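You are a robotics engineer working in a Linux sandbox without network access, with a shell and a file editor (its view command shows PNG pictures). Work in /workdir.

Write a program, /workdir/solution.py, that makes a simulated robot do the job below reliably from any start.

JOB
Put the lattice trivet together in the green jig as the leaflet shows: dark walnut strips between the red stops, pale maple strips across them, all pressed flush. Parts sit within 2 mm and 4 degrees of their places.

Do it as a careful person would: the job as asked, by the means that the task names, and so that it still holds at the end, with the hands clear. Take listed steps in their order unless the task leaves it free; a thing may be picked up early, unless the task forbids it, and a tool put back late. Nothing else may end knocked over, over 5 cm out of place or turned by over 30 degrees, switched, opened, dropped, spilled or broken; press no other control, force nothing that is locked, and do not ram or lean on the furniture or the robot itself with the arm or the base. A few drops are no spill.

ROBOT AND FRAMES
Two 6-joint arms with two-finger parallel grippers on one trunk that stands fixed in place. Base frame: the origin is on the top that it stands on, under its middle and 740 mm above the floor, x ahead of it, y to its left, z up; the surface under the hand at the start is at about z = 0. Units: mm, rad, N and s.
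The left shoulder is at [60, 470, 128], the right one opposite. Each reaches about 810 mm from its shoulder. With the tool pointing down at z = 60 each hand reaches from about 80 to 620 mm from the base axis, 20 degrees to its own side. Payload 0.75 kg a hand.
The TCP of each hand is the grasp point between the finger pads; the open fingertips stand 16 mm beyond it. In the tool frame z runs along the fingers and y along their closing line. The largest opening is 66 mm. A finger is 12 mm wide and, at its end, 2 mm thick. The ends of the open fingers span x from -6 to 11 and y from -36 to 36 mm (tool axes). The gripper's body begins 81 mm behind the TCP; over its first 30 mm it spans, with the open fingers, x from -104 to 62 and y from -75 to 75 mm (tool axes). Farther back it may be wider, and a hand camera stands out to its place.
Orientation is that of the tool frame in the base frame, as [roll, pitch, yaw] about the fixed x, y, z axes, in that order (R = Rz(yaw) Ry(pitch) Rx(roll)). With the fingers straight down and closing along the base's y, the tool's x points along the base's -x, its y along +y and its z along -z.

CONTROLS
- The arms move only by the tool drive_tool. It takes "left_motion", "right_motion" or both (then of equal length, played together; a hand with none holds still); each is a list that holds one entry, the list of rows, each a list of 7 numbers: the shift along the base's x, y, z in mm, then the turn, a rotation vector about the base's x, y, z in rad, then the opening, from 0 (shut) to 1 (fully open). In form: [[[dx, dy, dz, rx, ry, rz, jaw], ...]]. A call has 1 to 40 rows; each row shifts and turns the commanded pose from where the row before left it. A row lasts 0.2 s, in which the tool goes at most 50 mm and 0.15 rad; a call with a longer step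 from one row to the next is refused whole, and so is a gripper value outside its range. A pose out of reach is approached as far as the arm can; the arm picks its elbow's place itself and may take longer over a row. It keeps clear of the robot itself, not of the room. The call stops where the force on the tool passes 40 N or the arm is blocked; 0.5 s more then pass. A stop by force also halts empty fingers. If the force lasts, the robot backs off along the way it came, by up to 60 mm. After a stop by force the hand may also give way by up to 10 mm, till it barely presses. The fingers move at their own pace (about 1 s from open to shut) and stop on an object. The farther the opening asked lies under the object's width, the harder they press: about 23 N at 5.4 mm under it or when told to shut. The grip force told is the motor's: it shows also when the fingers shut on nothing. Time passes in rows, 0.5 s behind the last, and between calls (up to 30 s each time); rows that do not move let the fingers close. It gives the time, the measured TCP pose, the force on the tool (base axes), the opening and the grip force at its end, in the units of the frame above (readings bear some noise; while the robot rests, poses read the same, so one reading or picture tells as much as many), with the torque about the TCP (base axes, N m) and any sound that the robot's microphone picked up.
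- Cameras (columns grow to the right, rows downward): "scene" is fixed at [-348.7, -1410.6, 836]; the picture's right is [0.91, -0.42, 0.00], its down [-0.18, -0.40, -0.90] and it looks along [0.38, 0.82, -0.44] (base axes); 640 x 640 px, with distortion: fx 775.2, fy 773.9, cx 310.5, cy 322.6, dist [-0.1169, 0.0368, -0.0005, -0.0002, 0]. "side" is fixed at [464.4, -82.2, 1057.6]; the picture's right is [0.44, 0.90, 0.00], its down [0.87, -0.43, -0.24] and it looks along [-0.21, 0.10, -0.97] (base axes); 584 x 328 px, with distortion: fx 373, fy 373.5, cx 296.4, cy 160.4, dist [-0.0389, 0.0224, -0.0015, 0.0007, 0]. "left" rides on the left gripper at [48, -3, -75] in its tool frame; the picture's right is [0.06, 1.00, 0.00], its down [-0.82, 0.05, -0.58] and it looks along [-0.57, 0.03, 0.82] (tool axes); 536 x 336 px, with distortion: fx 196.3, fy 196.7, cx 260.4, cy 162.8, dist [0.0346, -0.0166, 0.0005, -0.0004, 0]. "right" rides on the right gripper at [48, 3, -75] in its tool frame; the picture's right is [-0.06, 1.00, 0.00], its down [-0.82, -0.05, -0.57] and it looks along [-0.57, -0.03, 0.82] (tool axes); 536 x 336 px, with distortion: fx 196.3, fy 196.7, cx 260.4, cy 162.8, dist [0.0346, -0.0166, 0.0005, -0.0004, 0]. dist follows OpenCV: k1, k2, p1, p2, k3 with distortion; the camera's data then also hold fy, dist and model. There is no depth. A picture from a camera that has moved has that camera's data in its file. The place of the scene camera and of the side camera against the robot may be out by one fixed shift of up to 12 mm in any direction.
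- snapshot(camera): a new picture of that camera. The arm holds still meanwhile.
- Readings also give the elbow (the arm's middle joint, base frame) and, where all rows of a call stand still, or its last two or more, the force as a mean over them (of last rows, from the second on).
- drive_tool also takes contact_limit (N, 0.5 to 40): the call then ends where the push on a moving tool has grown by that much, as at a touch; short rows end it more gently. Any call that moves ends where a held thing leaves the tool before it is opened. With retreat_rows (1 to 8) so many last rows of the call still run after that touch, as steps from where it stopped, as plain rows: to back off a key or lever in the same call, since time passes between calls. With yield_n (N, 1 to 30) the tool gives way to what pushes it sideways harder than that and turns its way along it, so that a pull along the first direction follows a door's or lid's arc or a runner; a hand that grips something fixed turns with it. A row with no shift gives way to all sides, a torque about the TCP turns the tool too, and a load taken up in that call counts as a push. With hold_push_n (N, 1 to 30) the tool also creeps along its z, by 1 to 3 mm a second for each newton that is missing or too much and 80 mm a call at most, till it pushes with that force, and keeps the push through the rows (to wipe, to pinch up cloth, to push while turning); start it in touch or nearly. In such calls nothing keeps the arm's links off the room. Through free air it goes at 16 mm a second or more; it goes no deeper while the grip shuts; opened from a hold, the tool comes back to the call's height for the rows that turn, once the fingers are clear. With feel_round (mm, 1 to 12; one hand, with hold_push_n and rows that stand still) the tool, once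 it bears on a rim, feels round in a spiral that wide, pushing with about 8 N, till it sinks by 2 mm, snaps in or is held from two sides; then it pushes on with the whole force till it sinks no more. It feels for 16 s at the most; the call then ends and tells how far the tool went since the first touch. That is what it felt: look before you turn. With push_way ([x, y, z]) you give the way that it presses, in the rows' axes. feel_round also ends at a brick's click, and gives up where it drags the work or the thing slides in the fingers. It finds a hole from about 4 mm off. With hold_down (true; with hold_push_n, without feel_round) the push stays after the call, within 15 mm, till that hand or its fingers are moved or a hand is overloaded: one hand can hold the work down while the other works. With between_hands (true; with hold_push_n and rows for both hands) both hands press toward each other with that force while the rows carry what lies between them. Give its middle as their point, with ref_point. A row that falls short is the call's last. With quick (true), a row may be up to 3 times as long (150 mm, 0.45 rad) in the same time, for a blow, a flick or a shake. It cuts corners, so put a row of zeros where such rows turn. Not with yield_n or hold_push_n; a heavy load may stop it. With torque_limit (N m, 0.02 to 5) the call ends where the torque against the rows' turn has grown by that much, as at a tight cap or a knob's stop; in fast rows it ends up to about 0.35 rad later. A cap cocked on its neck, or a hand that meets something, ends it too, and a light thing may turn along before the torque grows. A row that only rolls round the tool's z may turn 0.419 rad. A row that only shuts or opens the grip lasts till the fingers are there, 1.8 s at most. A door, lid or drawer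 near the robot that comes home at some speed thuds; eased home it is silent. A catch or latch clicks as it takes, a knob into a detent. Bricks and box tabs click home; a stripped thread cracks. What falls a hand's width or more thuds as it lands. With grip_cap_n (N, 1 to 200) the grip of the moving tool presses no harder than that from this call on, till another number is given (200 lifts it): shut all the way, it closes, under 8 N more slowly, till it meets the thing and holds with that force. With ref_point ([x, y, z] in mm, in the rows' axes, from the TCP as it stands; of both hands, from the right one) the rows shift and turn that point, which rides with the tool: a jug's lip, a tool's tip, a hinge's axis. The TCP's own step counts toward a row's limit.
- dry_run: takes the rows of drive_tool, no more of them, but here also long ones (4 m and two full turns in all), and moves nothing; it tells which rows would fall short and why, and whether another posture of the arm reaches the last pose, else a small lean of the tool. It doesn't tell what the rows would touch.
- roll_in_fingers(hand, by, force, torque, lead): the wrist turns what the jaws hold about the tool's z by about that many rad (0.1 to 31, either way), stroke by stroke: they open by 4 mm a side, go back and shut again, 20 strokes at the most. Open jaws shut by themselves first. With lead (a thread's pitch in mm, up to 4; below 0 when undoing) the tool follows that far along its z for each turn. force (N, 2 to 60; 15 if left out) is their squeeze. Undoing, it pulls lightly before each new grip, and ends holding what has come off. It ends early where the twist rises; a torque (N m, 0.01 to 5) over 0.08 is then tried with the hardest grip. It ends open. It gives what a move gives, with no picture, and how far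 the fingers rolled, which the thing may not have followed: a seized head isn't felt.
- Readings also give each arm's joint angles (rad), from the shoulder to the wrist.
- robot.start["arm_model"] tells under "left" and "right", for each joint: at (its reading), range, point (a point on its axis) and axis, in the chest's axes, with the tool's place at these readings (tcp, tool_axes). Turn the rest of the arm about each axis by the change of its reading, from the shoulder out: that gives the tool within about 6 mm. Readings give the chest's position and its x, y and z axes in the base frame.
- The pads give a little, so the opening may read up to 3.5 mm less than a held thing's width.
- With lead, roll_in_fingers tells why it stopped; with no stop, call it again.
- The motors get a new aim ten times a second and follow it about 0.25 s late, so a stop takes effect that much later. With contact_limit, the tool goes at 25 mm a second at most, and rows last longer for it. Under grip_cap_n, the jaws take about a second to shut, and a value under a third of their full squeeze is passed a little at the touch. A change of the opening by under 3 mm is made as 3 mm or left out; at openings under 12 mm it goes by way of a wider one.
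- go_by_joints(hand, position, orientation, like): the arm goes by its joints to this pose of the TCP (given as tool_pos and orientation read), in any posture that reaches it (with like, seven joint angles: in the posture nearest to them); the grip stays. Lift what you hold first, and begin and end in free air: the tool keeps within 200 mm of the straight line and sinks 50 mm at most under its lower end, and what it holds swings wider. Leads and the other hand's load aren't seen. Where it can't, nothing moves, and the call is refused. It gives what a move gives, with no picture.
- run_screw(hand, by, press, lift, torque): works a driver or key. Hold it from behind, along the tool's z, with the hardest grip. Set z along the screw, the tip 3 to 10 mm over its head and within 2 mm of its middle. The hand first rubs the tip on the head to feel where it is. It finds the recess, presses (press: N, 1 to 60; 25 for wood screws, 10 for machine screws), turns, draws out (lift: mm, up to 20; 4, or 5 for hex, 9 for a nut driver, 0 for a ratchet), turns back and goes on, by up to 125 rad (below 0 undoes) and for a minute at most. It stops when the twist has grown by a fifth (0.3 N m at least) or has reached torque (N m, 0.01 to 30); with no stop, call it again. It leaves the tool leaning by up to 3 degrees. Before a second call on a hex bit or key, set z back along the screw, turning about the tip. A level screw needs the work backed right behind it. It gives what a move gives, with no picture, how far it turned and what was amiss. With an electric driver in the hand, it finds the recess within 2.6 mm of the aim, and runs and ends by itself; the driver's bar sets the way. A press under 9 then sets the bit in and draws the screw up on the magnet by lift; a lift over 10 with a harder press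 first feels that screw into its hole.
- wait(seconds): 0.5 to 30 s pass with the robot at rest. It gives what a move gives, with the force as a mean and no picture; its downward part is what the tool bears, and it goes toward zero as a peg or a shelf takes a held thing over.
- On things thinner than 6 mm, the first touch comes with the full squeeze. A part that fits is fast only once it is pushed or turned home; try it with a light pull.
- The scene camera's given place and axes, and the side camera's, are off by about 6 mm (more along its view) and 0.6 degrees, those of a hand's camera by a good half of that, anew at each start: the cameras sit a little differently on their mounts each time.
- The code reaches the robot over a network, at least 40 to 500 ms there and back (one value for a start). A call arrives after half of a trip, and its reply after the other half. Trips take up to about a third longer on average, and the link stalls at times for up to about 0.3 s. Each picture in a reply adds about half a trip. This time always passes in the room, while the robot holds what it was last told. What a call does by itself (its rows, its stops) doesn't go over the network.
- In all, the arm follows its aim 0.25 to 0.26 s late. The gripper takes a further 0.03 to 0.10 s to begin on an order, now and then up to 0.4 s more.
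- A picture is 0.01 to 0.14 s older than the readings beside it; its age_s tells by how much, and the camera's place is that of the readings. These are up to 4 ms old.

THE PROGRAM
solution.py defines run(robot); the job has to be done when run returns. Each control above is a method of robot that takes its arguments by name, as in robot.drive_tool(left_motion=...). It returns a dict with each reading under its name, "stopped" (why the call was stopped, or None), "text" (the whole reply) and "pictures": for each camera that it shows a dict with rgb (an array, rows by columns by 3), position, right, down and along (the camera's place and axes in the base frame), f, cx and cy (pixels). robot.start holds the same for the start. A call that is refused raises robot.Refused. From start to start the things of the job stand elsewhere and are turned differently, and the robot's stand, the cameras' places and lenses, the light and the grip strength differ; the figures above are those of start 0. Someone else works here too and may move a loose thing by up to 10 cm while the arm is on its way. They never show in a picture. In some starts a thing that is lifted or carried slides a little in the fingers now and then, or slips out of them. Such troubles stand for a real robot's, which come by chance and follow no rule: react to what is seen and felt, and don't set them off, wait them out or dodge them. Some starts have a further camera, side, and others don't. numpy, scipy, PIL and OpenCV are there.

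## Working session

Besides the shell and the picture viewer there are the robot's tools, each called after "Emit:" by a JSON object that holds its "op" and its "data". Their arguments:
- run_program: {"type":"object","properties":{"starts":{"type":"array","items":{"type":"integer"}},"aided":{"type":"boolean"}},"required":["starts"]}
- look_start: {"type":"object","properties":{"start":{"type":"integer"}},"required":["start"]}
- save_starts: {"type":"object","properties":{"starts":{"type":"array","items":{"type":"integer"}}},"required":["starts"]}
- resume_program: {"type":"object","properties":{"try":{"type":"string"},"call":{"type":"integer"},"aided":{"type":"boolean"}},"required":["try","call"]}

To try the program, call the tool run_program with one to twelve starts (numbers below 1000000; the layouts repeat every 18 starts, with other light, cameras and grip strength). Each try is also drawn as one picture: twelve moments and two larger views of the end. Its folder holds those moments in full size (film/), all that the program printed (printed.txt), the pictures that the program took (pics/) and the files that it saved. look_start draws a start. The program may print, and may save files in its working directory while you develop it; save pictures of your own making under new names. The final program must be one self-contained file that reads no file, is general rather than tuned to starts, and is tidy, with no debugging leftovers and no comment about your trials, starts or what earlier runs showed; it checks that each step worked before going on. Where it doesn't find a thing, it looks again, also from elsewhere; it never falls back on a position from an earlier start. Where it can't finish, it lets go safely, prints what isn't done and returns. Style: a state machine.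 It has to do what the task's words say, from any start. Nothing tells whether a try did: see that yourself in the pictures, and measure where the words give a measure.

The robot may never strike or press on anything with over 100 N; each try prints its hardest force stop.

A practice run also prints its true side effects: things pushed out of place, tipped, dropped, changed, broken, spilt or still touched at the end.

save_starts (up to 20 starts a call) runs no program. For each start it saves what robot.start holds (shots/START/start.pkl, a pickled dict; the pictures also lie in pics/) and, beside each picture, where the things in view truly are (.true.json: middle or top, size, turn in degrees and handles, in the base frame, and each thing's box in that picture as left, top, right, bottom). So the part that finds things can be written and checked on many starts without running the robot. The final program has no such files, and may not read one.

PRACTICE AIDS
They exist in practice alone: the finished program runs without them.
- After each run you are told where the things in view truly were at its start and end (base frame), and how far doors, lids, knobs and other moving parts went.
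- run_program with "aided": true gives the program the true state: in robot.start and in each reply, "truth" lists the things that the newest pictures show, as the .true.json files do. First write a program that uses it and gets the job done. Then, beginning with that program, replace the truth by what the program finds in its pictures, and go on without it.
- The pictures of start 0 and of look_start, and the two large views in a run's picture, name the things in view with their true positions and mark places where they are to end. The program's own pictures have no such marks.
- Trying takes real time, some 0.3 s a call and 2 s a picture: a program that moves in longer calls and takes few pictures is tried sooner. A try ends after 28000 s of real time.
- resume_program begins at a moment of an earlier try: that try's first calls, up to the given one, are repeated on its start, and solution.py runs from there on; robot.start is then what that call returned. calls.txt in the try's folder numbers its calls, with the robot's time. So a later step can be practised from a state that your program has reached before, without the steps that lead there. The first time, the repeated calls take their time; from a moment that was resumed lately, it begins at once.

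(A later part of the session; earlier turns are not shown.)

Emit:
{"op": "run_program", "data": {"starts": [0,22,26,29], "aided": true}}

```text
start 0: the program ran to its end; ended at 117 s after 87 calls; force stops 0; side effects: none; picture: runs/006_start0/film.png
truly, at the start (base frame, mm): long walnut strip middle [330.0, 139.0, 9.0], turned 0.0 degrees; long walnut strip middle [330.0, 232.0, 9.0], turned 5.0 degrees; long walnut strip middle [351.0, 292.0, 9.0], turned -1.0 degrees; short walnut strip middle [324.0, 174.0, 9.0], turned -3.0 degrees; short walnut strip middle [354.0, 354.0, 9.0], turned -9.0 degrees; long maple strip middle [328.0, -174.0, 9.0], turned 1.0 degrees; long maple strip middle [368.0, -265.0, 9.0], turned 5.0 degrees; long maple strip middle [314.0, -329.0, 9.0], turned 2.0 degrees; short maple strip middle [250.0, -223.0, 9.0], turned -180.0 degrees; short maple strip middle [253.0, -429.0, 9.0], turned 129.0 degrees; leaflet middle [616.0, 21.0, 133.0], turned -86.0 degrees; buffing cloth middle [390.0, 515.0, 21.0], its own corners [[401.0, 512.0, 1.0], [413.0, 589.0, 1.0], [316.0, 529.0, 1.0], [355.0, 395.0, 10.0]], 19% lying open
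truly, at the end (base frame, mm): long walnut strip middle [330.0, 139.0, 9.0], turned 0.0 degrees; long walnut strip middle [330.0, 232.0, 9.0], turned 5.0 degrees; long walnut strip middle [351.0, 292.0, 9.0], turned -1.0 degrees; short walnut strip middle [324.0, 174.0, 9.0], turned -3.0 degrees; short walnut strip middle [354.0, 354.0, 9.0], turned -9.0 degrees; long maple strip middle [328.0, -174.0, 9.0], turned 1.0 degrees; long maple strip middle [368.0, -265.0, 9.0], turned 5.0 degrees; long maple strip middle [314.0, -329.0, 9.0], turned 2.0 degrees; short maple strip middle [250.0, -223.0, 9.0], turned -180.0 degrees; short maple strip middle [253.0, -429.0, 9.0], turned 129.0 degrees; buffing cloth middle [390.0, 515.0, 21.0], its own corners [[401.0, 512.0, 1.0], [413.0, 589.0, 1.0], [316.0, 529.0, 1.0], [355.0, 395.0, 10.0]], 19% lying open; leaflet middle [616.0, 21.0, 133.0], turned -86.0 degrees
   5.5]
6 2 [ 0.8 -0.1 -0.3 -5.   2.6  0.3] want [ 0.7  0.5  3.3  0.9 -2.2  1.2] got [ 4. -4.  7.  0. -7.  5.] lag [  0.8 -14.3  -5.8  -0.1   2.6   1.3]
[[  0.5 -11.  -11.2  -1.6   2.3   0.3]
 [  4.1   7.5   6.4   1.2   1.7   2.6]]
z 45 [ 74.2 -36.8  56.5] lag [ -4.2   3.9   5.3   2.3 -23.5  -3.7] F [-0.1  0.7  2.3] JtF [ 0.1 -1.  -0.9  0.  -0.1 -0. ]
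z 35 [ 74.2 -36.4  56.5] lag [ -4.2  19.6  17.5   2.3 -49.4  -3.8] F [-0.1  0.6  2.3] JtF [ 0.1 -1.  -0.8  0.  -0.1 -0. ]
z 28 [ 74.2 -36.7  55.5] lag [ -4.2  30.1  23.4   2.3 -66.8  -3.8] F [-1.1  0.7  2.9] JtF [ 0.5 -1.3 -1.   0.2 -0.1 -0. ]
z 22 [ 74.2 -36.7  55.5] lag [ -4.2  40.3  29.7   2.3 -83.3  -3.8] F [-0.7  0.9  1.7] JtF [ 0.3 -0.8 -0.8  0.1 -0.2 -0. ]
z 16 [ 74.2 -36.7  55.5] lag [ -4.2  50.7  35.7   2.3 -99.7  -3.8] F [0.  0.9 2. ] JtF [ 0.  -0.9 -0.8  0.  -0.2 -0. ]
z 10 [ 74.2 -36.7  55.5] lag [  -4.2   61.4   41.2    2.3 -116.    -3.8] F [0.2 0.3 1.5] JtF [-0.1 -0.7 -0.5 -0.  -0.1 -0. ]
z 4 [ 75.  -36.7  55.5] lag [  -2.2   72.4   46.4    2.3 -132.1   -3.8] F [-0.5  0.4  2.6] JtF [ 0.2 -1.2 -0.8  0.1 -0.1 -0. ]
z -2 [ 75.  -37.5  54.1] lag [  -2.2   81.6   49.2    2.3 -148.1   -3.8] F [-0.1 -0.2  2.4] JtF [ 0.  -1.  -0.6  0.   0.   0. ]
z -8 [ 75.  -37.5  54.1] lag [  -2.2   93.1   53.5    2.3 -163.9   -3.8] F [ 0.  -0.4  1.8] JtF [-0.  -0.7 -0.4 -0.   0.1  0. ]
z -14 [ 75.  -37.5  54.1] lag [  -2.2  104.8   57.5    2.3 -179.6   -3.8] F [-0.9  0.8  1.9] JtF [ 0.4 -0.9 -0.8  0.2 -0.2 -0. ]
z -20 [ 75.  -37.5  54.1] lag [  -2.2  116.8   61.1    2.3 -195.1   -3.8] F [-0.6 -0.5  1.2] JtF [ 0.3 -0.5 -0.2  0.1  0.1 -0. ]
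z -26 [ 75.  -37.5  54.1] lag [  -2.2  129.    64.3    2.3 -210.5   -3.8] F [-0.1 -0.8  2.1] JtF [ 0.  -0.8 -0.3  0.   0.2  0. ]
z -14 [ 74.9 -42.2  55.2] lag [  -2.2  104.8   61.5    2.3 -209.6   -3.8] F [-0.5 -0.4 -4.7] JtF [ 0.2  2.   1.4  0.1  0.1 -0. ]
z -2 [ 74.9 -42.3  65.9] lag [  -2.2   95.6   70.2    2.3 -211.1   -3.8] F [ 0.3  0.1 -5.1] JtF [-0.1  2.2  1.3 -0.1 -0.   0. ]
z 10 [ 74.9 -42.2  77.7] lag [  -2.2   87.4   81.2    2.3 -216.    -3.8] F [-0.2 -0.1 -3.7] JtF [ 0.1  1.6  1.   0.   0.  -0. ]
z 22 [ 74.9 -41.7  89.6] lag [  -2.2   80.3   90.7    2.3 -216.3   -3.8] F [ 0.2  0.2 -4.8] JtF [-0.1  2.   1.3 -0.  -0.1 -0. ]
z 35 [ 74.9 -41.7 102.8] lag [  -2.2   72.6  101.5    2.3 -220.4   -3.8] F [ 0.  1. -3.] JtF [ 0.   1.3  0.5  0.  -0.2 -0. ]
z 60 [ 74.9 -40.8 127.4] lag [  -2.2   53.7  125.9    2.3 -226.9   -1.7] F [ 0.5  0.8 -4.1] JtF [-0.2  1.8  1.  -0.1 -0.2 -0. ]

start 22: the program crashed; ended at 39 s after 25 calls; force stops 0; side effects: none; picture: runs/006_start22/film.png
truly, at the start (base frame, mm): long walnut strip middle [321.0, -7.0, 9.0], turned 6.0 degrees; long walnut strip middle [352.0, 98.0, 9.0], turned -2.0 degrees; long walnut strip middle [359.0, 131.0, 9.0], turned 0.0 degrees; short walnut strip middle [392.0, 34.0, 9.0], turned 0.0 degrees; short walnut strip middle [245.0, 170.0, 9.0], turned -3.0 degrees; long maple strip middle [308.0, -328.0, 9.0], turned -11.0 degrees; long maple strip middle [394.0, -433.0, 9.0], turned 1.0 degrees; long maple strip middle [391.0, -493.0, 9.0], turned 13.0 degrees; short maple strip middle [392.0, -384.0, 9.0], turned -5.0 degrees; short maple strip middle [363.0, -616.0, 9.0], turned -5.0 degrees; leaflet middle [619.0, -159.0, 133.0], turned -94.0 degrees; buffing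 cloth middle [390.0, 365.0, 21.0], its own corners [[401.0, 362.0, 1.0], [413.0, 439.0, 1.0], [316.0, 379.0, 1.0], [355.0, 245.0, 10.0]], 19% lying open
truly, at the end (base frame, mm): long walnut strip middle [321.0, -7.0, 9.0], turned 6.0 degrees; long walnut strip middle [352.0, 98.0, 9.0], turned -2.0 degrees; long walnut strip middle [359.0, 131.0, 9.0], turned 0.0 degrees; short walnut strip middle [392.0, 34.0, 9.0], turned 0.0 degrees; short walnut strip middle [245.0, 170.0, 9.0], turned -3.0 degrees; long maple strip middle [308.0, -328.0, 9.0], turned -11.0 degrees; long maple strip middle [394.0, -433.0, 9.0], turned 1.0 degrees; long maple strip middle [391.0, -493.0, 9.0], turned 13.0 degrees; short maple strip middle [392.0, -384.0, 9.0], turned -5.0 degrees; short maple strip middle [363.0, -616.0, 9.0], turned -5.0 degrees; leaflet middle [619.0, -159.0, 133.0], turned -94.0 degrees; buffing cloth middle [390.0, 365.0, 21.0], its own corners [[401.0, 362.0, 1.0], [413.0, 439.0, 1.0], [316.0, 379.0, 1.0], [355.0, 245.0, 10.0]], 19% lying open
-7. -3.  7.] lag [  2.1 -25.6  -2.9   1.1   0.3   3.6]
3 2 [ 0.2  0.  -1.7  2.5  2.6 -1.9] want [-2.4 -1.1 -2.2  3.8  2.1 -2.1] got [ 0. -3. -6.  0.  9.  0.] lag [ -8.3 -23.4 -13.4   6.   -1.4  -9. ]
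4 0 [-0.9  0.6  1.   3.6 -3.6 -0.8] want [  7.1 -28.5  -0.3  -2.   26.   17.7] got [  3. -25.  -1.   0.  28.  12.] lag [  6.  -27.7 -12.4  -0.5  -1.3   9.1]
4 1 [-0.8 -1.  -1.3 -6.5  0.8 -2.8] want [ 4.1 -3.5  0.7 -2.  -2.   5.7] got [ 2. -5. -2.  0. -4.  0.] lag [  6.9 -24.9 -10.4  -1.9  -2.   13.1]
4 2 [-0.4 -0.1 -0.  -0.9 -1.6  4.2] want [ 2.1  1.5  2.7 -2.   2.   5.7] got [0. 2. 2. 0. 2. 7.] lag [ 8.2 -8.  -0.1 -3.   0.   9.4]
5 0 [ 0.4 -0.4 -0.   4.1  3.9  4.8] want [-25.6  26.2  12.4   5.9 -48.6 -36.9] got [-21.  28.  10.   0. -46. -25.] lag [ -8.3  -9.6   2.    7.9  -5.2 -15.5]
5 1 [ 0.2  0.1  0.7 -7.4 -1.6 -0.4] want [ -4.6  -1.8   2.4   5.9  -2.6 -11.9] got [ -7.  -5.   9.  11. -12. -17.] lag [ -4.9 -23.5  -5.3   1.4   4.8  -7.7]
5 2 [-0.6 -1.  -1.3 -2.   2.8 -1.5] want [ 2.4  3.2 -6.6 -5.1  9.4  5.1] got [  3.   3. -11.  -7.  11.   5.] lag [  5.5  -7.5 -12.    0.1   2.    6.6]
6 0 [0.5 0.6 0.6 4.4 0.1 2.3] want [ 19.2 -23.9 -12.9 -12.   44.8  39.2] got [ 21. -23. -12. -14.  47.  44.] lag [  3.9 -25.3 -14.1   1.5   0.3   1.8]
6 1 [-0.2 -0.2 -0.5 -2.9  3.2  1.3] want [-1.8 -0.9 -0.9  2.  -2.2 -4.8] got [-1. -3.  0.  0. -5. -2.] lag [ -8.  -23.  -14.7   7.2   2.1 -15.4]
6 2 [-0.  -1.  -1.  -8.4 -4.3 -6.9] want [-0.8  2.1 -0.9  2.   2.8 -2.8] got [ -4.   0.  -2.  10.   0. -16.] lag [ -4.   -5.1 -13.3  -1.4   4.7  -1.4]
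[[ -1.8 -14.4  -7.8  -0.    3.    0.6]
 [  5.9   8.7   5.9   1.8   0.6   7.2]]
big [-25.9  25.    4.   26.7   2.8  66.5] [ 60.3  -6.9 -25.5  16.8  -3.1  -9.2]
Traceback (most recent call last):
  File "solution.py", line 652, in run
    a.follow(a.line(a.pose,goal,5)); print(k,i,gap(goal,a.pose)*[1,1,1,1e3,1e3,1e3],'want',(want-q0)*1e3,'got',(a.angles-q0)*1e3,'lag',(a.command-a.angles)*1e3)
    ~~~~~~~~^^^^^^^^^^^^^^^^^^^^^^^
  File "solution.py", line 610, in follow
    self.send(commands)
    ~~~~~~~~~^^^^^^^^^^
  File "solution.py", line 597, in send
    raise Stopped(reply["stopped"])
<run_path>.Stopped: stopped in row 12 (right hand): the arm was blocked (hand on the other arm); the commanded pose is now the measured one

start 26: the program ran to its end; ended at 119 s after 87 calls; force stops 0; side effects: none; picture: runs/006_start26/film.png
truly, at the start (base frame, mm): long walnut strip middle [363.0, 203.0, 9.0], turned -4.0 degrees; long walnut strip middle [278.0, 284.0, 9.0], turned 2.0 degrees; long walnut strip middle [416.0, 335.0, 9.0], turned 1.0 degrees; short walnut strip middle [357.0, 246.0, 9.0], turned -2.0 degrees; short walnut strip middle [442.0, 417.0, 9.0], turned 25.0 degrees; long maple strip middle [341.0, -127.0, 9.0], turned 0.0 degrees; long maple strip middle [357.0, -225.0, 9.0], turned 2.0 degrees; long maple strip middle [359.0, -263.0, 9.0], turned 2.0 degrees; short maple strip middle [382.0, -172.0, 9.0], turned 9.0 degrees; short maple strip middle [350.0, -337.0, 9.0], turned -27.0 degrees; leaflet middle [622.0, 53.0, 133.0], turned -89.0 degrees
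truly, at the end (base frame, mm): long walnut strip middle [363.0, 203.0, 9.0], turned -4.0 degrees; long walnut strip middle [278.0, 284.0, 9.0], turned 2.0 degrees; long walnut strip middle [416.0, 335.0, 9.0], turned 1.0 degrees; short walnut strip middle [357.0, 246.0, 9.0], turned -2.0 degrees; short walnut strip middle [442.0, 417.0, 9.0], turned 25.0 degrees; long maple strip middle [341.0, -127.0, 9.0], turned 0.0 degrees; long maple strip middle [357.0, -225.0, 9.0], turned 2.0 degrees; long maple strip middle [359.0, -263.0, 9.0], turned 2.0 degrees; short maple strip middle [382.0, -172.0, 9.0], turned 9.0 degrees; short maple strip middle [350.0, -337.0, 9.0], turned -27.0 degrees; leaflet middle [622.0, 53.0, 133.0], turned -89.0 degrees
   0.5  -0.5]
6 2 [ 0.3 -1.  -1.  -3.6  4.  -1.8] want [ 4.1  4.  -0.2 -2.1  3.  -5.4] got [ 8.  2. -2. -5.  2. -2.] lag [ -0.9  -2.7 -14.1   1.7   3.5 -12.5]
[[ -4.2 -11.7  -8.6   2.4   1.6  -5.6]
 [  4.5   8.6   7.4   1.6   1.5   5.7]]
z 45 [ 76.9 -37.3  58.1] lag [  5.5  -0.7  17.3  -0.6 -34.6  -4. ] F [-0.5  1.3  2.1] JtF [ 0.2 -1.  -1.   0.1 -0.3 -0. ]
z 35 [ 77.  -37.   57.7] lag [  5.5  14.1  29.6  -0.6 -60.6  -4. ] F [0.5 0.3 3.4] JtF [-0.2 -1.5 -1.  -0.1 -0.1  0. ]
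z 28 [ 77.  -37.   57.7] lag [  5.5  25.6  37.5  -0.6 -80.   -4.1] F [0.3 0.  1.6] JtF [-0.1 -0.7 -0.4 -0.1 -0.   0. ]
z 22 [ 77.  -37.   57.7] lag [  5.5  35.7  43.9  -0.6 -96.5  -4.1] F [1.  0.  2.2] JtF [-0.4 -1.  -0.6 -0.2 -0.   0. ]
z 16 [ 76.9 -37.6  57.1] lag [   5.5   46.2   47.8   -0.6 -112.9   -4.1] F [-0.1  0.4  1.7] JtF [ 0.  -0.8 -0.6  0.  -0.1 -0. ]
z 10 [ 76.9 -37.6  57.1] lag [   5.5   56.9   53.4   -0.5 -129.2   -4.1] F [-0.6  1.2  2.1] JtF [ 0.3 -1.  -1.   0.1 -0.2 -0. ]
z 4 [ 76.5 -37.6  57.1] lag [   4.5   67.8   58.6   -0.5 -145.3   -4.1] F [0.  1.  2.4] JtF [ 0.  -1.1 -1.   0.  -0.2 -0. ]
z -2 [ 76.5 -37.2  57.1] lag [   4.5   79.    63.3   -0.5 -159.3   -4.1] F [0.6 0.1 1.4] JtF [-0.3 -0.6 -0.4 -0.1 -0.   0. ]
z -8 [ 76.5 -37.9  56.6] lag [   4.5   90.5   65.7   -0.5 -175.2   -2.1] F [ 0.5 -0.1  2.1] JtF [-0.2 -0.9 -0.5 -0.1  0.   0. ]
z -14 [ 76.5 -38.   55.7] lag [   4.5  100.2   69.7   -0.5 -190.9   -2.1] F [ 0.4 -0.1  2. ] JtF [-0.2 -0.9 -0.5 -0.1  0.   0. ]
z -20 [ 76.5 -38.   55.7] lag [   4.5  112.2   73.3   -0.5 -206.4   -2.1] F [ 0.1 -0.5  1.5] JtF [-0.1 -0.6 -0.2 -0.   0.1  0. ]
z -26 [ 76.5 -38.   55.7] lag [   4.5  124.3   76.5   -0.5 -221.8   -2.1] F [-0.5 -0.5  2.1] JtF [ 0.2 -0.9 -0.4  0.1  0.1  0. ]
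z -14 [ 76.3 -41.6  58.2] lag [   4.5  100.2   78.7   -0.5 -223.9   -2.1] F [-0.3 -2.9 -2.5] JtF [0.1 1.3 1.6 0.  0.6 0. ]
z -2 [ 76.3 -42.6  68.1] lag [   4.5   91.    84.3   -0.5 -224.3   -2.1] F [ 0.4  0.9 -4.4] JtF [-0.2  1.8  0.9 -0.1 -0.2 -0. ]
z 10 [ 76.3 -42.5  78.6] lag [   4.5   80.9   93.4   -0.5 -225.2   -2.1] F [-0.8  1.2 -4.6] JtF [ 0.4  1.9  0.9  0.2 -0.3 -0. ]
z 22 [ 76.3 -42.7  91.4] lag [   4.5   75.7  102.9   -0.6 -229.5   -2.1] F [ 0.2  0.7 -3.4] JtF [-0.1  1.4  0.7 -0.  -0.2 -0. ]
z 35 [ 75.5 -41.7 103.6] lag [   2.5   64.1  116.6   -0.6 -231.6   -2. ] F [-0.1 -0.1 -4.2] JtF [ 0.   1.8  1.2  0.  -0.  -0. ]
z 60 [ 75.5 -41.5 129.8] lag [   2.5   51.2  136.9   -0.6 -236.    -2. ] F [ 0.7  0.  -2.9] JtF [-0.3  1.2  0.8 -0.1 -0.   0. ]

start 29: the program ran to its end; ended at 129 s after 87 calls; force stops 0; side effects: none; picture: runs/006_start29/film.png
truly, at the start (base frame, mm): long walnut strip middle [298.0, 96.0, 9.0], turned -173.0 degrees; long walnut strip middle [286.0, 191.0, 9.0], turned 178.0 degrees; long walnut strip middle [363.0, 234.0, 9.0], turned 177.0 degrees; short walnut strip middle [296.0, 146.0, 9.0], turned 4.0 degrees; short walnut strip middle [391.0, 315.0, 9.0], turned 17.0 degrees; long maple strip middle [321.0, -236.0, 9.0], turned 0.0 degrees; long maple strip middle [212.0, -336.0, 9.0], turned 1.0 degrees; long maple strip middle [267.0, -405.0, 9.0], turned -17.0 degrees; short maple strip middle [228.0, -277.0, 9.0], turned 5.0 degrees; short maple strip middle [408.0, -511.0, 9.0], turned 152.0 degrees; leaflet middle [567.0, -61.0, 133.0], turned -89.0 degrees; buffing cloth middle [340.0, 465.0, 21.0], its own corners [[351.0, 462.0, 1.0], [363.0, 539.0, 1.0], [267.0, 479.0, 1.0], [305.0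, 345.0, 10.0]], 19% lying open
truly, at the end (base frame, mm): long walnut strip middle [298.0, 96.0, 9.0], turned -173.0 degrees; long walnut strip middle [286.0, 191.0, 9.0], turned 178.0 degrees; long walnut strip middle [363.0, 234.0, 9.0], turned 177.0 degrees; short walnut strip middle [296.0, 146.0, 9.0], turned 4.0 degrees; short walnut strip middle [391.0, 315.0, 9.0], turned 17.0 degrees; long maple strip middle [321.0, -236.0, 9.0], turned 0.0 degrees; long maple strip middle [212.0, -336.0, 9.0], turned 1.0 degrees; long maple strip middle [267.0, -405.0, 9.0], turned -17.0 degrees; short maple strip middle [228.0, -277.0, 9.0], turned 5.0 degrees; short maple strip middle [408.0, -511.0, 9.0], turned 152.0 degrees; leaflet middle [567.0, -61.0, 133.0], turned -89.0 degrees; buffing cloth middle [340.0, 465.0, 21.0], its own corners [[351.0, 462.0, 1.0], [363.0, 539.0, 1.0], [267.0, 479.0, 1.0], [305.0, 345.0, 10.0]], 19% lying open
.2 -0.6 -0.7 -5.7  1.  -0.1] want [ 0.7  2.5  4.9 -1.1 -6.8 -6.7] got [  0.   0.   5.   0. -10.  -8.] lag [-5.9 -2.3 -1.6 -3.5  1.2 -5.3]
[[  0.1 -11.   -8.4  -1.1   1.4  -2.1]
 [  6.2   8.    6.9   2.    1.1   3.6]]
z 45 [ 74.5 -37.2  61.3] lag [ -1.   13.   10.3   3.8 -37.5  -7.1] F [-1.   0.9  2.9] JtF [ 0.4 -1.3 -1.1  0.2 -0.2 -0. ]
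z 35 [ 74.5 -37.2  61.3] lag [ -1.   28.7  22.5   3.8 -65.5  -7.2] F [1.  0.6 2.1] JtF [-0.4 -1.  -0.8 -0.2 -0.1  0. ]
z 28 [ 74.4 -37.9  60.7] lag [ -1.   40.2  28.4   3.8 -84.9  -7.2] F [-0.2 -0.3  2.3] JtF [ 0.1 -1.  -0.5  0.   0.1 -0. ]
z 22 [ 74.4 -38.   60.3] lag [  -1.    49.4   34.7    3.8 -101.4   -7.2] F [0.3 1.3 2.5] JtF [-0.1 -1.2 -1.1 -0.  -0.3  0. ]
z 16 [ 74.4 -38.   60.3] lag [  -1.    59.8   40.7    3.8 -117.8   -7.2] F [-0.3  0.1  2.8] JtF [ 0.1 -1.2 -0.8  0.1 -0.  -0. ]
z 10 [ 74.4 -38.   60.3] lag [  -1.    70.5   46.2    3.8 -134.1   -6.2] F [ 0.1 -0.9  2.5] JtF [-0.1 -1.  -0.4 -0.   0.2  0. ]
z 4 [ 74.4 -38.1  59.4] lag [  -1.    79.5   51.4    3.8 -150.2   -6.2] F [ 0.4 -2.   2.2] JtF [-0.2 -0.8  0.1 -0.1  0.4  0. ]
z -2 [ 74.4 -38.1  59.4] lag [  -1.    90.7   56.2    3.8 -166.2   -6.2] F [ 0.3 -1.8  1. ] JtF [-0.2 -0.3  0.3 -0.1  0.4  0. ]
z -8 [ 74.4 -38.8  58.9] lag [  -1.   102.2   58.5    3.9 -182.    -6.2] F [-0.4 -1.   2.2] JtF [ 0.2 -0.9 -0.3  0.1  0.2 -0. ]
z -14 [ 74.4 -38.8  58.9] lag [  -1.   113.9   62.5    3.9 -197.7   -6.2] F [-0.3 -0.3  1.6] JtF [ 0.1 -0.7 -0.3  0.1  0.1 -0. ]
z -20 [ 74.4 -38.8  58.9] lag [  -1.   125.8   66.1    3.9 -213.3   -6.2] F [-0.7  0.3  2. ] JtF [ 0.3 -0.9 -0.6  0.1 -0.1 -0. ]
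z -26 [ 74.4 -38.8  58.9] lag [  -1.   138.    69.3    3.9 -228.6   -6.2] F [ 0.2 -0.7  1.2] JtF [-0.1 -0.5 -0.1 -0.   0.1  0. ]
z -14 [ 74.3 -42.3  60.8] lag [  -1.   113.9   69.5    3.9 -226.7   -6.2] F [ 0.5 -0.8 -3.1] JtF [-0.2  1.4  1.1 -0.1  0.1  0. ]
z -2 [ 74.3 -42.9  70.4] lag [  -1.   102.7   77.2    3.8 -228.2   -6.2] F [ 0.4  1.  -4.3] JtF [-0.2  1.8  0.8 -0.1 -0.2  0. ]
z 10 [ 74.3 -42.8  81.7] lag [  -1.    94.5   86.2    3.8 -229.1   -6.2] F [ 0.2  1.7 -4.2] JtF [-0.1  1.7  0.6 -0.  -0.4  0. ]
z 22 [ 74.3 -41.9  94.5] lag [  -1.    85.4  101.7    3.8 -235.4   -6.2] F [ 0.5 -0.1 -3.4] JtF [-0.2  1.5  1.  -0.1  0.   0. ]
z 35 [ 74.3 -42.8 107.7] lag [  -1.    81.7  106.5    3.8 -234.5   -6.2] F [ 0.   0.5 -3.9] JtF [ 0.   1.7  1.   0.  -0.1 -0. ]
z 60 [ 74.3 -42.2 133. ] lag [  -1.    62.8  132.8    3.8 -244.    -6.1] F [-0.2  1.  -4.3] JtF [ 0.1  1.8  1.   0.  -0.2 -0. ]
```

```bash
cd /workdir; head -110 runs/006_start0/printed.txt | cut -c1-200; tail -30 runs/006_start0/calls.txt | cut -c1-300
```

```text
time: 1.7
left_tool_pos: [335.4, 249.8, 262.6]
left_orientation: [3.131, -0.016, 3.138]
left_ft_force: [-0.2, 0.2, -1.1]
left_ft_torque: [-0.01, -0.1, 0.03]
left_width: 66.1
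left_finger_force: 0.0
left_joint angles: [0.674, -0.005, 0.0, 1.463, 0.002, 1.703, 0.67]
left_elbow: [105.0, 434.0, 428.0]
right_tool_pos: [202.8, -148.1, 143.4]
right_orientation: [-3.124, -0.007, 3.141]
right_ft_force: [3.2, 6.3, 1.0]
right_ft_torque: [-0.05, -0.01, 0.11]
right_width: 66.1
right_finger_force: 0.0
right_joint angles: [1.154, 0.028, 0.0, 1.826, 0.0, 1.309, 1.152]
right_elbow: [87.0, -407.9, 426.1]
chest position: [-0.1, 0.1, 128.0]
chest axes: [[1.0, 0.0, 0.0], [0.0, 1.0, 0.0], [0.0, 0.0, 1.0]]
lag [  3.8 -22.6  -1.5   0.8  -2.    4.8]
big [ 0.1 -1.3  5.6 13.4 -7.   1.6] [ 2.8 -4.1  1.   2.8 -4.   1.7]
0 0 [ 0.5  1.6  1.8  5.  -6.9 -1.1] want [ -2.  -10.7  -9.2   0.5  12.6  -8.2] got [ -5.  -9.  -5.   5.  14. -14.] lag [ -2.  -23.8 -16.2  -2.2   2.6  -0. ]
0 1 [-2.   0.2 -0.4 -2.6  5.7  0.5] want [ 3.  -1.7 -4.2 -4.5 -1.4  5.8] got [ 0. -3. -4. -9. -5.  5.] lag [  6.1 -22.4 -16.2  -0.5  -0.6   3.1]
0 2 [ 0.2 -0.7 -0.7 -4.3 -0.7  4.2] want [ 3.   1.3 -0.2  4.5  3.6  0.8] got [ 3.  0. -1.  7.  2.  4.] lag [  5.3  -2.1 -15.2   0.9   5.   -0.3]
1 0 [ 0.6  0.3  1.2  4.7 -5.3  2.4] want [  4.5   8.1  35.5  -3.4 -49.    0.6] got [  4.  12.  35.   0. -46.   1.] lag [ 5.8 -6.4  0.9 -4.5 -4.2 -1.3]
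1 1 [-0.  -0.1 -0.4 -2.5  5.7 -4. ] want [ 0.5 -3.9  0.5 -3.4 -3.  -0.4] got [ 3. -7.  3. -8. -7.  0.] lag [  2.8 -21.6  -2.1   0.9   0.6  -1.3]
1 2 [ 0.8  0.7  0.2 -1.  -0.9 -0.5] want [-2.5  3.1 -2.5  4.6  4.  -0.4] got [-2.  0.  2.  6.  2. -1.] lag [ -1.6  -1.1 -20.5   0.7   7.   -0.3]
2 0 [ 1.1 -0.3 -0.2  4.5 -1.6 -8.4] want [ -1.5 -16.2 -17.6  -0.7  33.    7.7] got [  2. -14. -21.  -1.  39.   3.] lag [ -5.  -23.6 -16.    1.7   0.3   5.8]
2 1 [ 1.3  0.   0.5  1.8 -0.4 -3.3] want [-3.5 -2.2  3.4  0.3 -6.   4.7] got [ 0. -2.  5.  0. -6.  5.] lag [ -7.4 -23.2  -0.8   1.7  -3.6   4.7]
2 2 [-0.2 -0.7 -0.1 -2.8  1.6 -0.3] want [-3.5 -0.2 -1.6  0.3 -0.  -0.3] got [-3.  0. -2.  0. -3.  0.] lag [ -6.4 -23.2 -17.2   1.7  -0.6   4.7]
3 0 [-0.2  0.6  1.7  4.4  1.8  5.1] want [ -2.8  18.   17.5   4.7 -25.7 -17.4] got [ -2.  21.  20.   1. -28. -10.] lag [-7.  -6.4 -2.7  4.9 -1.3 -5.3]
3 1 [-0.7 -0.2 -1.1 -3.8 -1.6  1. ] want [-0.8 -3.  -2.5  3.7  2.3 -7.4] got [ -4.  -5.  -4.   7.   3. -11.] lag [ -3.  -22.6 -17.    1.    2.9  -0.5]
3 2 [-1.9  0.2 -0.6  1.6  3.   4.1] want [ 3.2  2.   1.5 -3.3 -0.7  3.6] got [ 0.  3. -2. -7.  2.  6.] lag [ 4.5 -5.9  2.1  3.3  0.9  1. ]
4 0 [ 1.   1.6  1.4  5.9 -3.5 -3.3] want [ 12.7 -31.3  -0.6  -2.   30.2  17.4] got [ 13. -31.   4.  -1.  32.  14.] lag [  3.6 -24.   -1.9   1.3   1.2   5. ]
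4 1 [-0.1 -0.9 -1.2 -4.2  0.8 -0.3] want [-0.3 -0.3 -4.6 -1.  -1.8  3.4] got [ 0. -2. -7.  0. -2.  3.] lag [  3.6 -22.  -13.8   0.7  -3.1   4.4]
4 2 [ 0.7  0.6  1.5  3.7 -3.5  2.1] want [-0.3  1.7  2.4 -1.   0.2  0.4] got [0. 4. 5. 1. 0. 2.] lag [ 3.6 -8.1 -0.4 -0.9 -3.1  2.4]
5 0 [-0.4  0.4 -0.  -3.2  0.4  0.7] want [-28.   24.4   9.    5.9 -48.4 -37.2] got [-30.  22.  12.   7. -52. -39.] lag [-3.6 -5.1 -2.5  0.3  0.4  1.1]
5 1 [-0.1  0.9 -0.  -0.4 -0.9  0.7] want [ 2.   2.4 -3.  -1.1  3.6  1.8] got [0. 0. 0. 0. 3. 0.] lag [  6.8  -3.3 -20.2  -1.7   4.8   7. ]
5 2 [ 0.3  0.1 -0.8 -1.3 -0.5  2.7] want [ 2.   2.4 -3.  -1.1  0.6  1.8] got [ 2.  0. -3.  0.  2.  4.] lag [  6.3  -2.  -19.3  -2.5   2.8   4.2]
6 0 [ 0.3 -0.3 -0.2  1.  -0.5 -7. ] want [ 19.8 -21.8 -17.3 -15.   45.   36.8] got [ 21. -21. -19. -15.  47.  31.] lag [  5.1 -21.9 -17.5  -2.    2.6  10.9]
6 1 [ 0.6  0.2  0.8  0.  -0.1  0. ] want [-1.2 -0.8  1.7 -0.  -2.   5.8] got [ 0. -1.  5.  0. -5.  7.] lag [ -5.2 -20.9  -5.   -2.    1.5   8.1]
6 2 [-1.   0.2 -0.3 -0.9  0.3  4. ] want [-1.2  0.2 -3.3 -0.   3.  -1.2] got [-4.  0. -4.  0.  3.  0.] lag [ -2.1 -20.9 -18.5  -2.    4.1   2.5]
[[  1.4 -12.6 -11.3  -1.2   2.4   5.5]
 [  4.7   9.2   7.5   0.8   1.8   2.7]]
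big [ 0.2 -0.7  1.4  2.3  0.3  5.2] [ -5.1  -7.4 -17.1   1.2   4.7  -4.5]
0 0 [ 0.8  0.1  2.9  6.1 -1.9 -0.9] want [-4.  -9.7 11.6  2.  -3.9 -4.5] got [-2. -5. 14.  0. -5. -3.] lag [ -7.1 -30.4  -4.5   3.2   2.2  -6. ]
0 1 [ 0.   0.7  1.2  4.4 -0.7 -2.9] want [-2.  -4.7 -2.4  2.   1.1 -1.5] got [-2. -3. -1.  0.  2. -4.] lag [ -6.4 -31.1 -19.6   4.4   4.2  -3. ]
0 2 [ -3.   -1.1  -2.4 -10.6   3.9   2.2] want [-0.  -1.7 -1.4  2.  -0.9  2.5] got [-5. -2. -9.  5. -4. -1.] lag [ -1.4 -30.1 -11.5   0.5   4.7   4.7]
1 0 [ 1.2  3.3  2.3  9.4 -9.8  3.3] want [  7.   26.5   3.2  -2.7 -13.    5.3] got [ 4. 26. 12.  0. -8.  5.] lag [ 6.  -9.2 -9.9 -2.5 -1.4  4.1]
1 1 [-0.7 -0.9 -0.8 -2.   1.7  2.6] want [ 3.   0.5 -8.8 -2.7 -5.   0.3] got [  3.   2. -14.  -3.  -4.   3.] lag [  5.4 -11.2 -13.3  -1.7  -0.6   1.1]
1 2 [-0.2 -0.8 -0.8  1.3  3.  -1.1] want [-0.  -1.5  5.2  0.3 -1.  -2.7] got [ 2.  0.  0. -3.  2. -1.] lag [  3.4 -31.5  -0.1   1.3  -3.1  -4.5]
2 0 [ 0.3 -0.   2.   4.7 -4.2 -0.6] want [ -5.2 -28.4   3.9  -2.8  16.3  -5.5] got [ -5. -23.   2.  -2.  19.  -6.] lag [ -5.3 -36.5  -0.2  -2.5  -1.3  -3.6]
2 1 [ 0.5  0.2  0.8 -1.  -0.2 -1.6] want [-0.2 -5.4  1.9 -0.8 -2.7  0.5] got [ 0. -7.  7.  0. -7. -1.] lag [ -5.3 -33.   -6.   -2.5   1.5  -2.6]
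2 2 [ 0.3  0.7 -0.8  0.1  1.4 -4. ] want [-0.2  1.6 -5.1 -0.8  4.3  1.5] got [ 0. -2. -2. -2.  4. -2.] lag [ -5.3  -8.5 -18.   -0.5   1.3   7.1]
3 0 [-0.6  0.3 -1.8 -4.6  8.1  3.2] want [  4.6  26.9  13.    4.2 -30.5   9.4] got [  5.  20.  18.   0. -37.  14.] lag [ 4.9 -2.6 -9.9  4.8  6.5  1.6]
3 1 [ 0.5 -0.5  0.2  1.7  1.4  3.7] want [-0.4  6.9 -5.   4.2  6.5 -4.6] got [ 2.  8. -6.  2.  7.  2.] lag [  2.9  -5.9 -18.6   6.3   3.9 -11.4]
3 2 [ 0.7 -0.2 -0.3 -0.2 -3.2 -2.1] want [-2.4 -1.1  1.   2.2 -0.5 -6.6] got [-2. -1.  0.  5.  2. -9.] lag [ -5.8 -29.5  -7.    2.6   1.9  -7.1]
4 0 [ 0.   0.3  1.5  1.5 -5.3 -4.4] want [ -3.2  -7.4 -23.6   5.5  26.7  -4. ] got [ -5.  -4. -24.   9.  28. -11.] lag [ -3.9 -32.9 -18.2   0.3   2.8  -1.1]
4 1 [ 0.3  0.7  0.1  1.5 -5.3 -4.4] want [ 1.8 -3.4  0.4 -3.5 -1.3  7. ] got [ 0. -3.  0.  0.  3.  0.] lag [  7.6 -32.1 -18.2  -6.   -0.7  12.5]
4 2 [-0.1 -1.  -2.4 -2.4  8.2  4.6] want [ 1.8 -0.4  0.4 -3.5 -4.3  7. ] got [ 5. -4. -2. -9. -5. 16.] lag [  3.9 -28.1 -16.2   0.3   1.3   1.3]
5 0 [-0.9 -0.8 -1.  -5.   4.3 -4.2] want [  2.4   1.4  34.1   0.7 -35.9   9.4] got [  2.   0.  33.   0. -40.   5.] lag [ 5.5 -6.  -6.1  0.3  5.2  9.2]
5 1 [ 0.3  0.9  1.5  5.7 -3.1  2.8] want [0.4 1.4 1.1 0.7 4.1 4.4] got [0. 4. 2. 0. 7. 7.] lag [ 5.5 -8.9 -7.2  0.3  1.5  5.2]
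5 2 [ 0.4  0.3 -0.   3.2 -1.4  1.8] want [ 0.4 -2.6 -0.9  0.7 -2.9 -2.6] got [ 1. -2. -2.  0.  1.  0.] lag [  4.5 -33.  -17.    0.3  -1.1  -6.5]
6 0 [-0.2 -0.1  0.1 -3.   2.3 -1.9] want [ -2.9 -15.9 -18.8  -6.8  30.6  -6.1] got [ -3. -18. -15.  -7.  25.  -8.] lag [ -5.  -30.8 -21.2  -1.6   6.6  -3.7]
6 1 [ 0.2  0.4 -0.   4.4 -2.8 -0.8] want [ 0.1  2.1 -3.8  0.2  5.6  1.9] got [ 0.  4. -7.  0. 12.  1.] lag [ -5.   -9.  -16.6  -1.6  -1.6   7.4]
6 2 [-0.6  0.1 -0.5 -2.   4.   2.7] want [ 0.1 -1.9  3.2  0.2 -6.4  0.9] got [  0.  -4.   5.  -2. -10.   4.] lag [ -5.  -30.1  -8.6   0.4   3.6   4.1]
[[  0.2 -19.2 -13.3   0.7   2.4  -0. ]
 [  5.2  11.7   5.2   2.3  -0.    5.4]]
big [ -0.8  -1.6  -5.3 -16.2   3.   -2.6] [  8.  -18.5  -1.8   0.4  -0.   11.5]
0 0 [ 0.8 -0.1  1.7  4.1 -3.5  1. ] want [-3.3 20.7  2.3 -0.3 -6.  -5.3] got [-2. 26.  3.  2. -7. -4.] lag [-3.8 -0.5 -2.5 -1.6  0.9 -0.5]
0 1 [ 0.4 -0.1 -0.3 -2.   0.4  0.1] want [-1.3 -5.3 -0.7 -2.3  1.  -1.3] got [ 0. -7.  0. -2.  0.  0.] lag [ -4.7 -19.3  -2.5  -4.4   1.5  -1.4]
0 2 [-0.9  1.5  1.7  8.9  4.4 -2.2] want [-1.3  1.7 -0.7 -0.3  1.  -1.3] got [-1.  5.  2. -8.  2.  0.] lag [-4.5 -1.9 -4.5  3.6  0.2 -2.2]
1 0 [-0.8  0.7  0.4  1.9 -0.1  3.9] want [ -2.9  12.3  21.2  10.6 -38.3  21.9] got [ -6.  13.  22.  10. -38.  23.] lag [-1.3 -1.4 -3.1  0.9  0.2  8.7]
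1 1 [ 1.2  0.3  1.   1.9 -0.1 -0.1] want [ 3.1 -0.7 -0.8  0.6 -0.3 -1.1] got [ 7.  0.  2.  0. -2.  3.] lag [  4.8  -1.4 -16.1   0.9   2.2  -6.3]
1 2 [ 0.7 -0.2  0.7  1.   0.3 -2.1] want [-3.9 -0.7 -2.8  0.6  1.7 -4.1] got [-1.  1. -2.  0.  0. -3.] lag [ -6.4  -2.4 -16.3   0.9   2.1  -6. ]
2 0 [ 0.2 -0.5 -1.7 -5.2  2.3 -0.5] want [  8.4 -23.1 -12.8  -7.4  29.6 -17.4] got [ 10. -28. -14.  -8.  30. -16.] lag [  3.3 -16.7 -14.7  -3.4   1.2  -6.9]
2 1 [-0.5 -0.1  0.8  3.3 -0.5 -4.5] want [-1.6  4.9  1.2  0.6 -0.4 -1.4] got [-3.  9.  0.  0.  0. -7.] lag [-4.7 -2.4 -2.2 -3.4  1.2 -0.9]
2 2 [-0.7  0.7 -0.6  0.1  2.4  6.7] want [ 1.4 -4.1  1.2  0.6 -0.4  5.6] got [ 0. -7.  2. -2.  1. 12.] lag [  5.6 -16.3  -3.3  -1.4   0.2   2.6]
3 0 [ 1.   0.7  0.8  5.  -0.3 -1.2] want [  3.4  16.7   9.4   1.4 -26.1  19.9] got [  7.  18.  11.   0. -24.  23.] lag [ 1.5 -1.4 -4.6  2.5 -1.2  1.3]
3 1 [ 0.2 -0.1  1.1  0.4 -1.6 -4.9] want [-3.6 -1.3 -1.6  1.4 -2.1 -3.1] got [-4.  1.  0.  3. -5. -9.] lag [ -6.2 -20.2 -17.4   0.7   2.1  -1. ]
3 2 [-0.6  0.5 -0.4 -1.1  3.6 -0.1] want [ 0.4 -2.3 -1.6 -1.6  2.9  5.9] got [ 0. -5.  0. -5.  2.  7.] lag [ -6.2 -16.7 -18.5  -0.    2.5   3.4]
4 0 [ 0.2 -0.7 -0.4 -3.8 -0.9  5.5] want [-15.9  -9.3 -19.2   6.7  32.7 -42.4] got [-16. -10. -20.   9.  31. -38.] lag [ -6.2 -17.1 -17.    0.    4.   -7.8]
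4 1 [ 0.1 -0.1 -1.6 -4.7 -0.6 -2.5] want [ 0.1  0.7  0.8 -2.3  1.7 -4.4] got [-1. -4.  0.  0.  3. -9.] lag [ -5.2 -13.1  -3.8  -4.5   2.2  -2. ]
4 2 [-0.3  0.1  0.4  3.9  3.1  0.6] want [ 1.1  4.7  0.8 -2.3 -1.3  4.6] got [ 3.  7.  0. -7.  0.  9.] lag [ 1.1 -2.5 -3.2  1.   0.3 -0.8]
5 0 [-0.5  0.4 -0.3  8.9 -0.3 -0.3] want [ 12.3  11.9  30.6   0.8 -48.1  13.4] got [ 12.  16.  25.  -2. -38.  14.] lag [ 1.9 -6.1  2.   3.  -9.4 -0. ]
5 1 [ -0.1  -0.8  -0.5 -10.3   2.2   3.4] want [  0.3  -4.1   5.6   2.8 -10.1  -0.6] got [  0.  -9.   9.   4. -19.   2.] lag [  1.9 -15.9  -3.1   0.5   2.7  -2. ]
5 2 [ 0.  -0.4  0.1 -3.6  0.   1.5] want [ 0.3  4.9 -3.4 -1.2  8.9 -2.6] got [ 0.  4. -2.  0.  5. -2.] lag [  1.9  -2.1 -16.5  -2.9   5.4  -6.4]
6 0 [-0.5  0.6  0.6  3.3 -3.3 -2.6] want [-25.3 -15.5 -15.7  17.9  39.8 -17.8] got [-29. -13. -16.  20.  42. -25.] lag [ -3.2 -19.4 -15.8  -1.8   2.1   0.9]
6 1 [-0.6 -0.5 -1.  -1.3  1.3 -0.8] want [ 3.7 -2.5  0.3 -2.1 -2.2  7.2] got [ 3. -3. -3. -3.  0.  6.] lag [  4.8 -18.3 -12.8  -2.8  -2.9   5.5]
6 2 [ 0.8 -0.1 -0.3 -5.   2.6  0.3] want [ 0.7  0.5  3.3  0.9 -2.2  1.2] got [ 4. -4.  7.  0. -7.  5.] lag [  0.8 -14.3  -5.8  -0.1   2.6   1.3]
[[  0.5 -11.  -11.2  -1.6   2.3   0.3]
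 [  4.1   7.5   6.4   1.2   1.7   2.6]]
z 45 [ 74.2 -36.8  56.5] lag [ -4.2   3.9   5.3   2.3 -23.5  -3.7] F [-0.1  0.7  2.3] JtF [ 0.1 -1.  -0.9  0.  -0.1 -0. ]
z 35 [ 74.2 -36.4  56.5] lag [ -4.2  19.6  17.5   2.3 -49.4  -3.8] F [-0.1  0.6  2.3] JtF [ 0.1 -1.  -0.8  0.  -0.1 -0. ]
z 28 [ 74.2 -36.7  55.5] lag [ -4.2  30.1  23.4   2.3 -66.8  -3.8] F [-1.1  0.7  2.9] JtF [ 0.5 -1.3 -1.   0.2 -0.1 -0. ]
z 22 [ 74.2 -36.7  55.5] lag [ -4.2  40.3  29.7   2.3 -83.3  -3.8] F [-0.7  0.9  1.7] JtF [ 0.3 -0.8 -0.8  0.1 -0.2 -0. ]
z 16 [ 74.2 -36.7  55.5] lag [ -4.2  50.7  35.7   2.3 -99.7  -3.8] F [0.  0.9 2. ] JtF [ 0.  -0.9 -0.8  0.  -0.2 -0. ]
z 10 [ 74.2 -36.7  55.5] lag [  -4.2   61.4   41.2    2.3 -116.    -3.8] F [0.2 0.3 1.5] JtF [-0.1 -0.7 -0.5 -0.  -0.1 -0. ]
z 4 [ 75.  -36.7  55.5] lag [  -2.2   72.4   46.4    2.3 -132.1   -3.8] F [-0.5  0.4  2.6] JtF [ 0.2 -1.2 -0.8  0.1 -0.1 -0. ]
z -2 [ 75.  -37.5  54.1] lag [  -2.2   81.6   49.2    2.3 -148.1   -3.8] F [-0.1 -0.2  2.4] JtF [ 0.  -1.  -0.6  0.   0.   0. ]
z -8 [ 75.  -37.5  54.1] lag [  -2.2   93.1   53.5    2.3 -163.9   -3.8] F [ 0.  -0.4  1.8] JtF [-0.  -0.7 -0.4 -0.   0.1  0. ]
z -14 [ 75.  -37.5  54.1] lag [  -2.2  104.8   57.5    2.3 -179.6   -3.8] F [-0.9  0.8  1.9] JtF [ 0.4 -0.9 -0.8  0.2 -0.2 -0. ]
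z -20 [ 75.  -37.5  54.1] lag [  -2.2  116.8   61.1    2.3 -195.1   -3.8] F [-0.6 -0.5  1.2] JtF [ 0.3 -0.5 -0.2  0.1  0.1 -0. ]
z -26 [ 75.  -37.5  54.1] lag [  -2.2  129.    64.3    2.3 -210.5   -3.8] F [-0.1 -0.8  2.1] JtF [ 0.  -0.8 -0.3  0.   0.2  0. ]
z -14 [ 74.9 -42.2  55.2] lag [  -2.2  104.8   61.5    2.3 -209.6   -3.8] F [-0.5 -0.4 -4.7] JtF [ 0.2  2.   1.4  0.1  0.1 -0. ]
z -2 [ 74.9 -42.3  65.9] lag [  -2.2   95.6   70.2    2.3 -211.1   -3.8] F [ 0.3  0.1 -5.1] JtF [-0.1  2.2  1.3 -0.1 -0.   0. ]
z 10 [ 74.9 -42.2  77.7] lag [  -2.2   87.4   81.2    2.3 -216.    -3.8] F [-0.2 -0.1 -3.7] JtF [ 0.1  1.6  1.   0.   0.  -0. ]
z 22 [ 74.9 -41.7  89.6] lag [  -2.2   80.3   90.7    2.3 -216.3   -3.8] F [ 0.2  0.2 -4.8] JtF [-0.1  2.   1.3 -0.  -0.1 -0. ]
z 35 [ 74.9 -41.7 102.8] lag [  -2.2   72.6  101.5    2.3 -220.4   -3.8] F [ 0.  1. -3.] JtF [ 0.   1.3  0.5  0.  -0.2 -0. ]
z 60 [ 74.9 -40.8 127.4] lag [  -2.2   53.7  125.9    2.3 -226.9   -1.7] F [ 0.5  0.8 -4.1] JtF [-0.2  1.8  1.  -0.1 -0.2 -0. ]
58 80.0 s drive_tool
59 81.5 s drive_tool
60 82.6 s drive_tool
61 83.7 s drive_tool
62 85.4 s drive_tool
63 86.4 s drive_tool
64 87.5 s drive_tool
65 89.0 s drive_tool
66 90.1 s drive_tool
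67 91.2 s drive_tool
68 94.1 s drive_tool
69 95.2 s drive_tool
70 96.0 s drive_tool
71 96.9 s drive_tool
72 97.8 s drive_tool
73 98.7 s drive_tool
74 99.8 s drive_tool
75 100.7 s drive_tool
76 101.7 s drive_tool
77 103.2 s drive_tool
78 104.1 s drive_tool
79 105.0 s drive_tool
80 106.1 s drive_tool
81 107.6 s drive_tool
82 109.0 s drive_tool
83 110.5 s drive_tool
84 112.0 s drive_tool
85 113.5 s drive_tool
86 115.0 s drive_tool
87 116.8 s drive_tool
```

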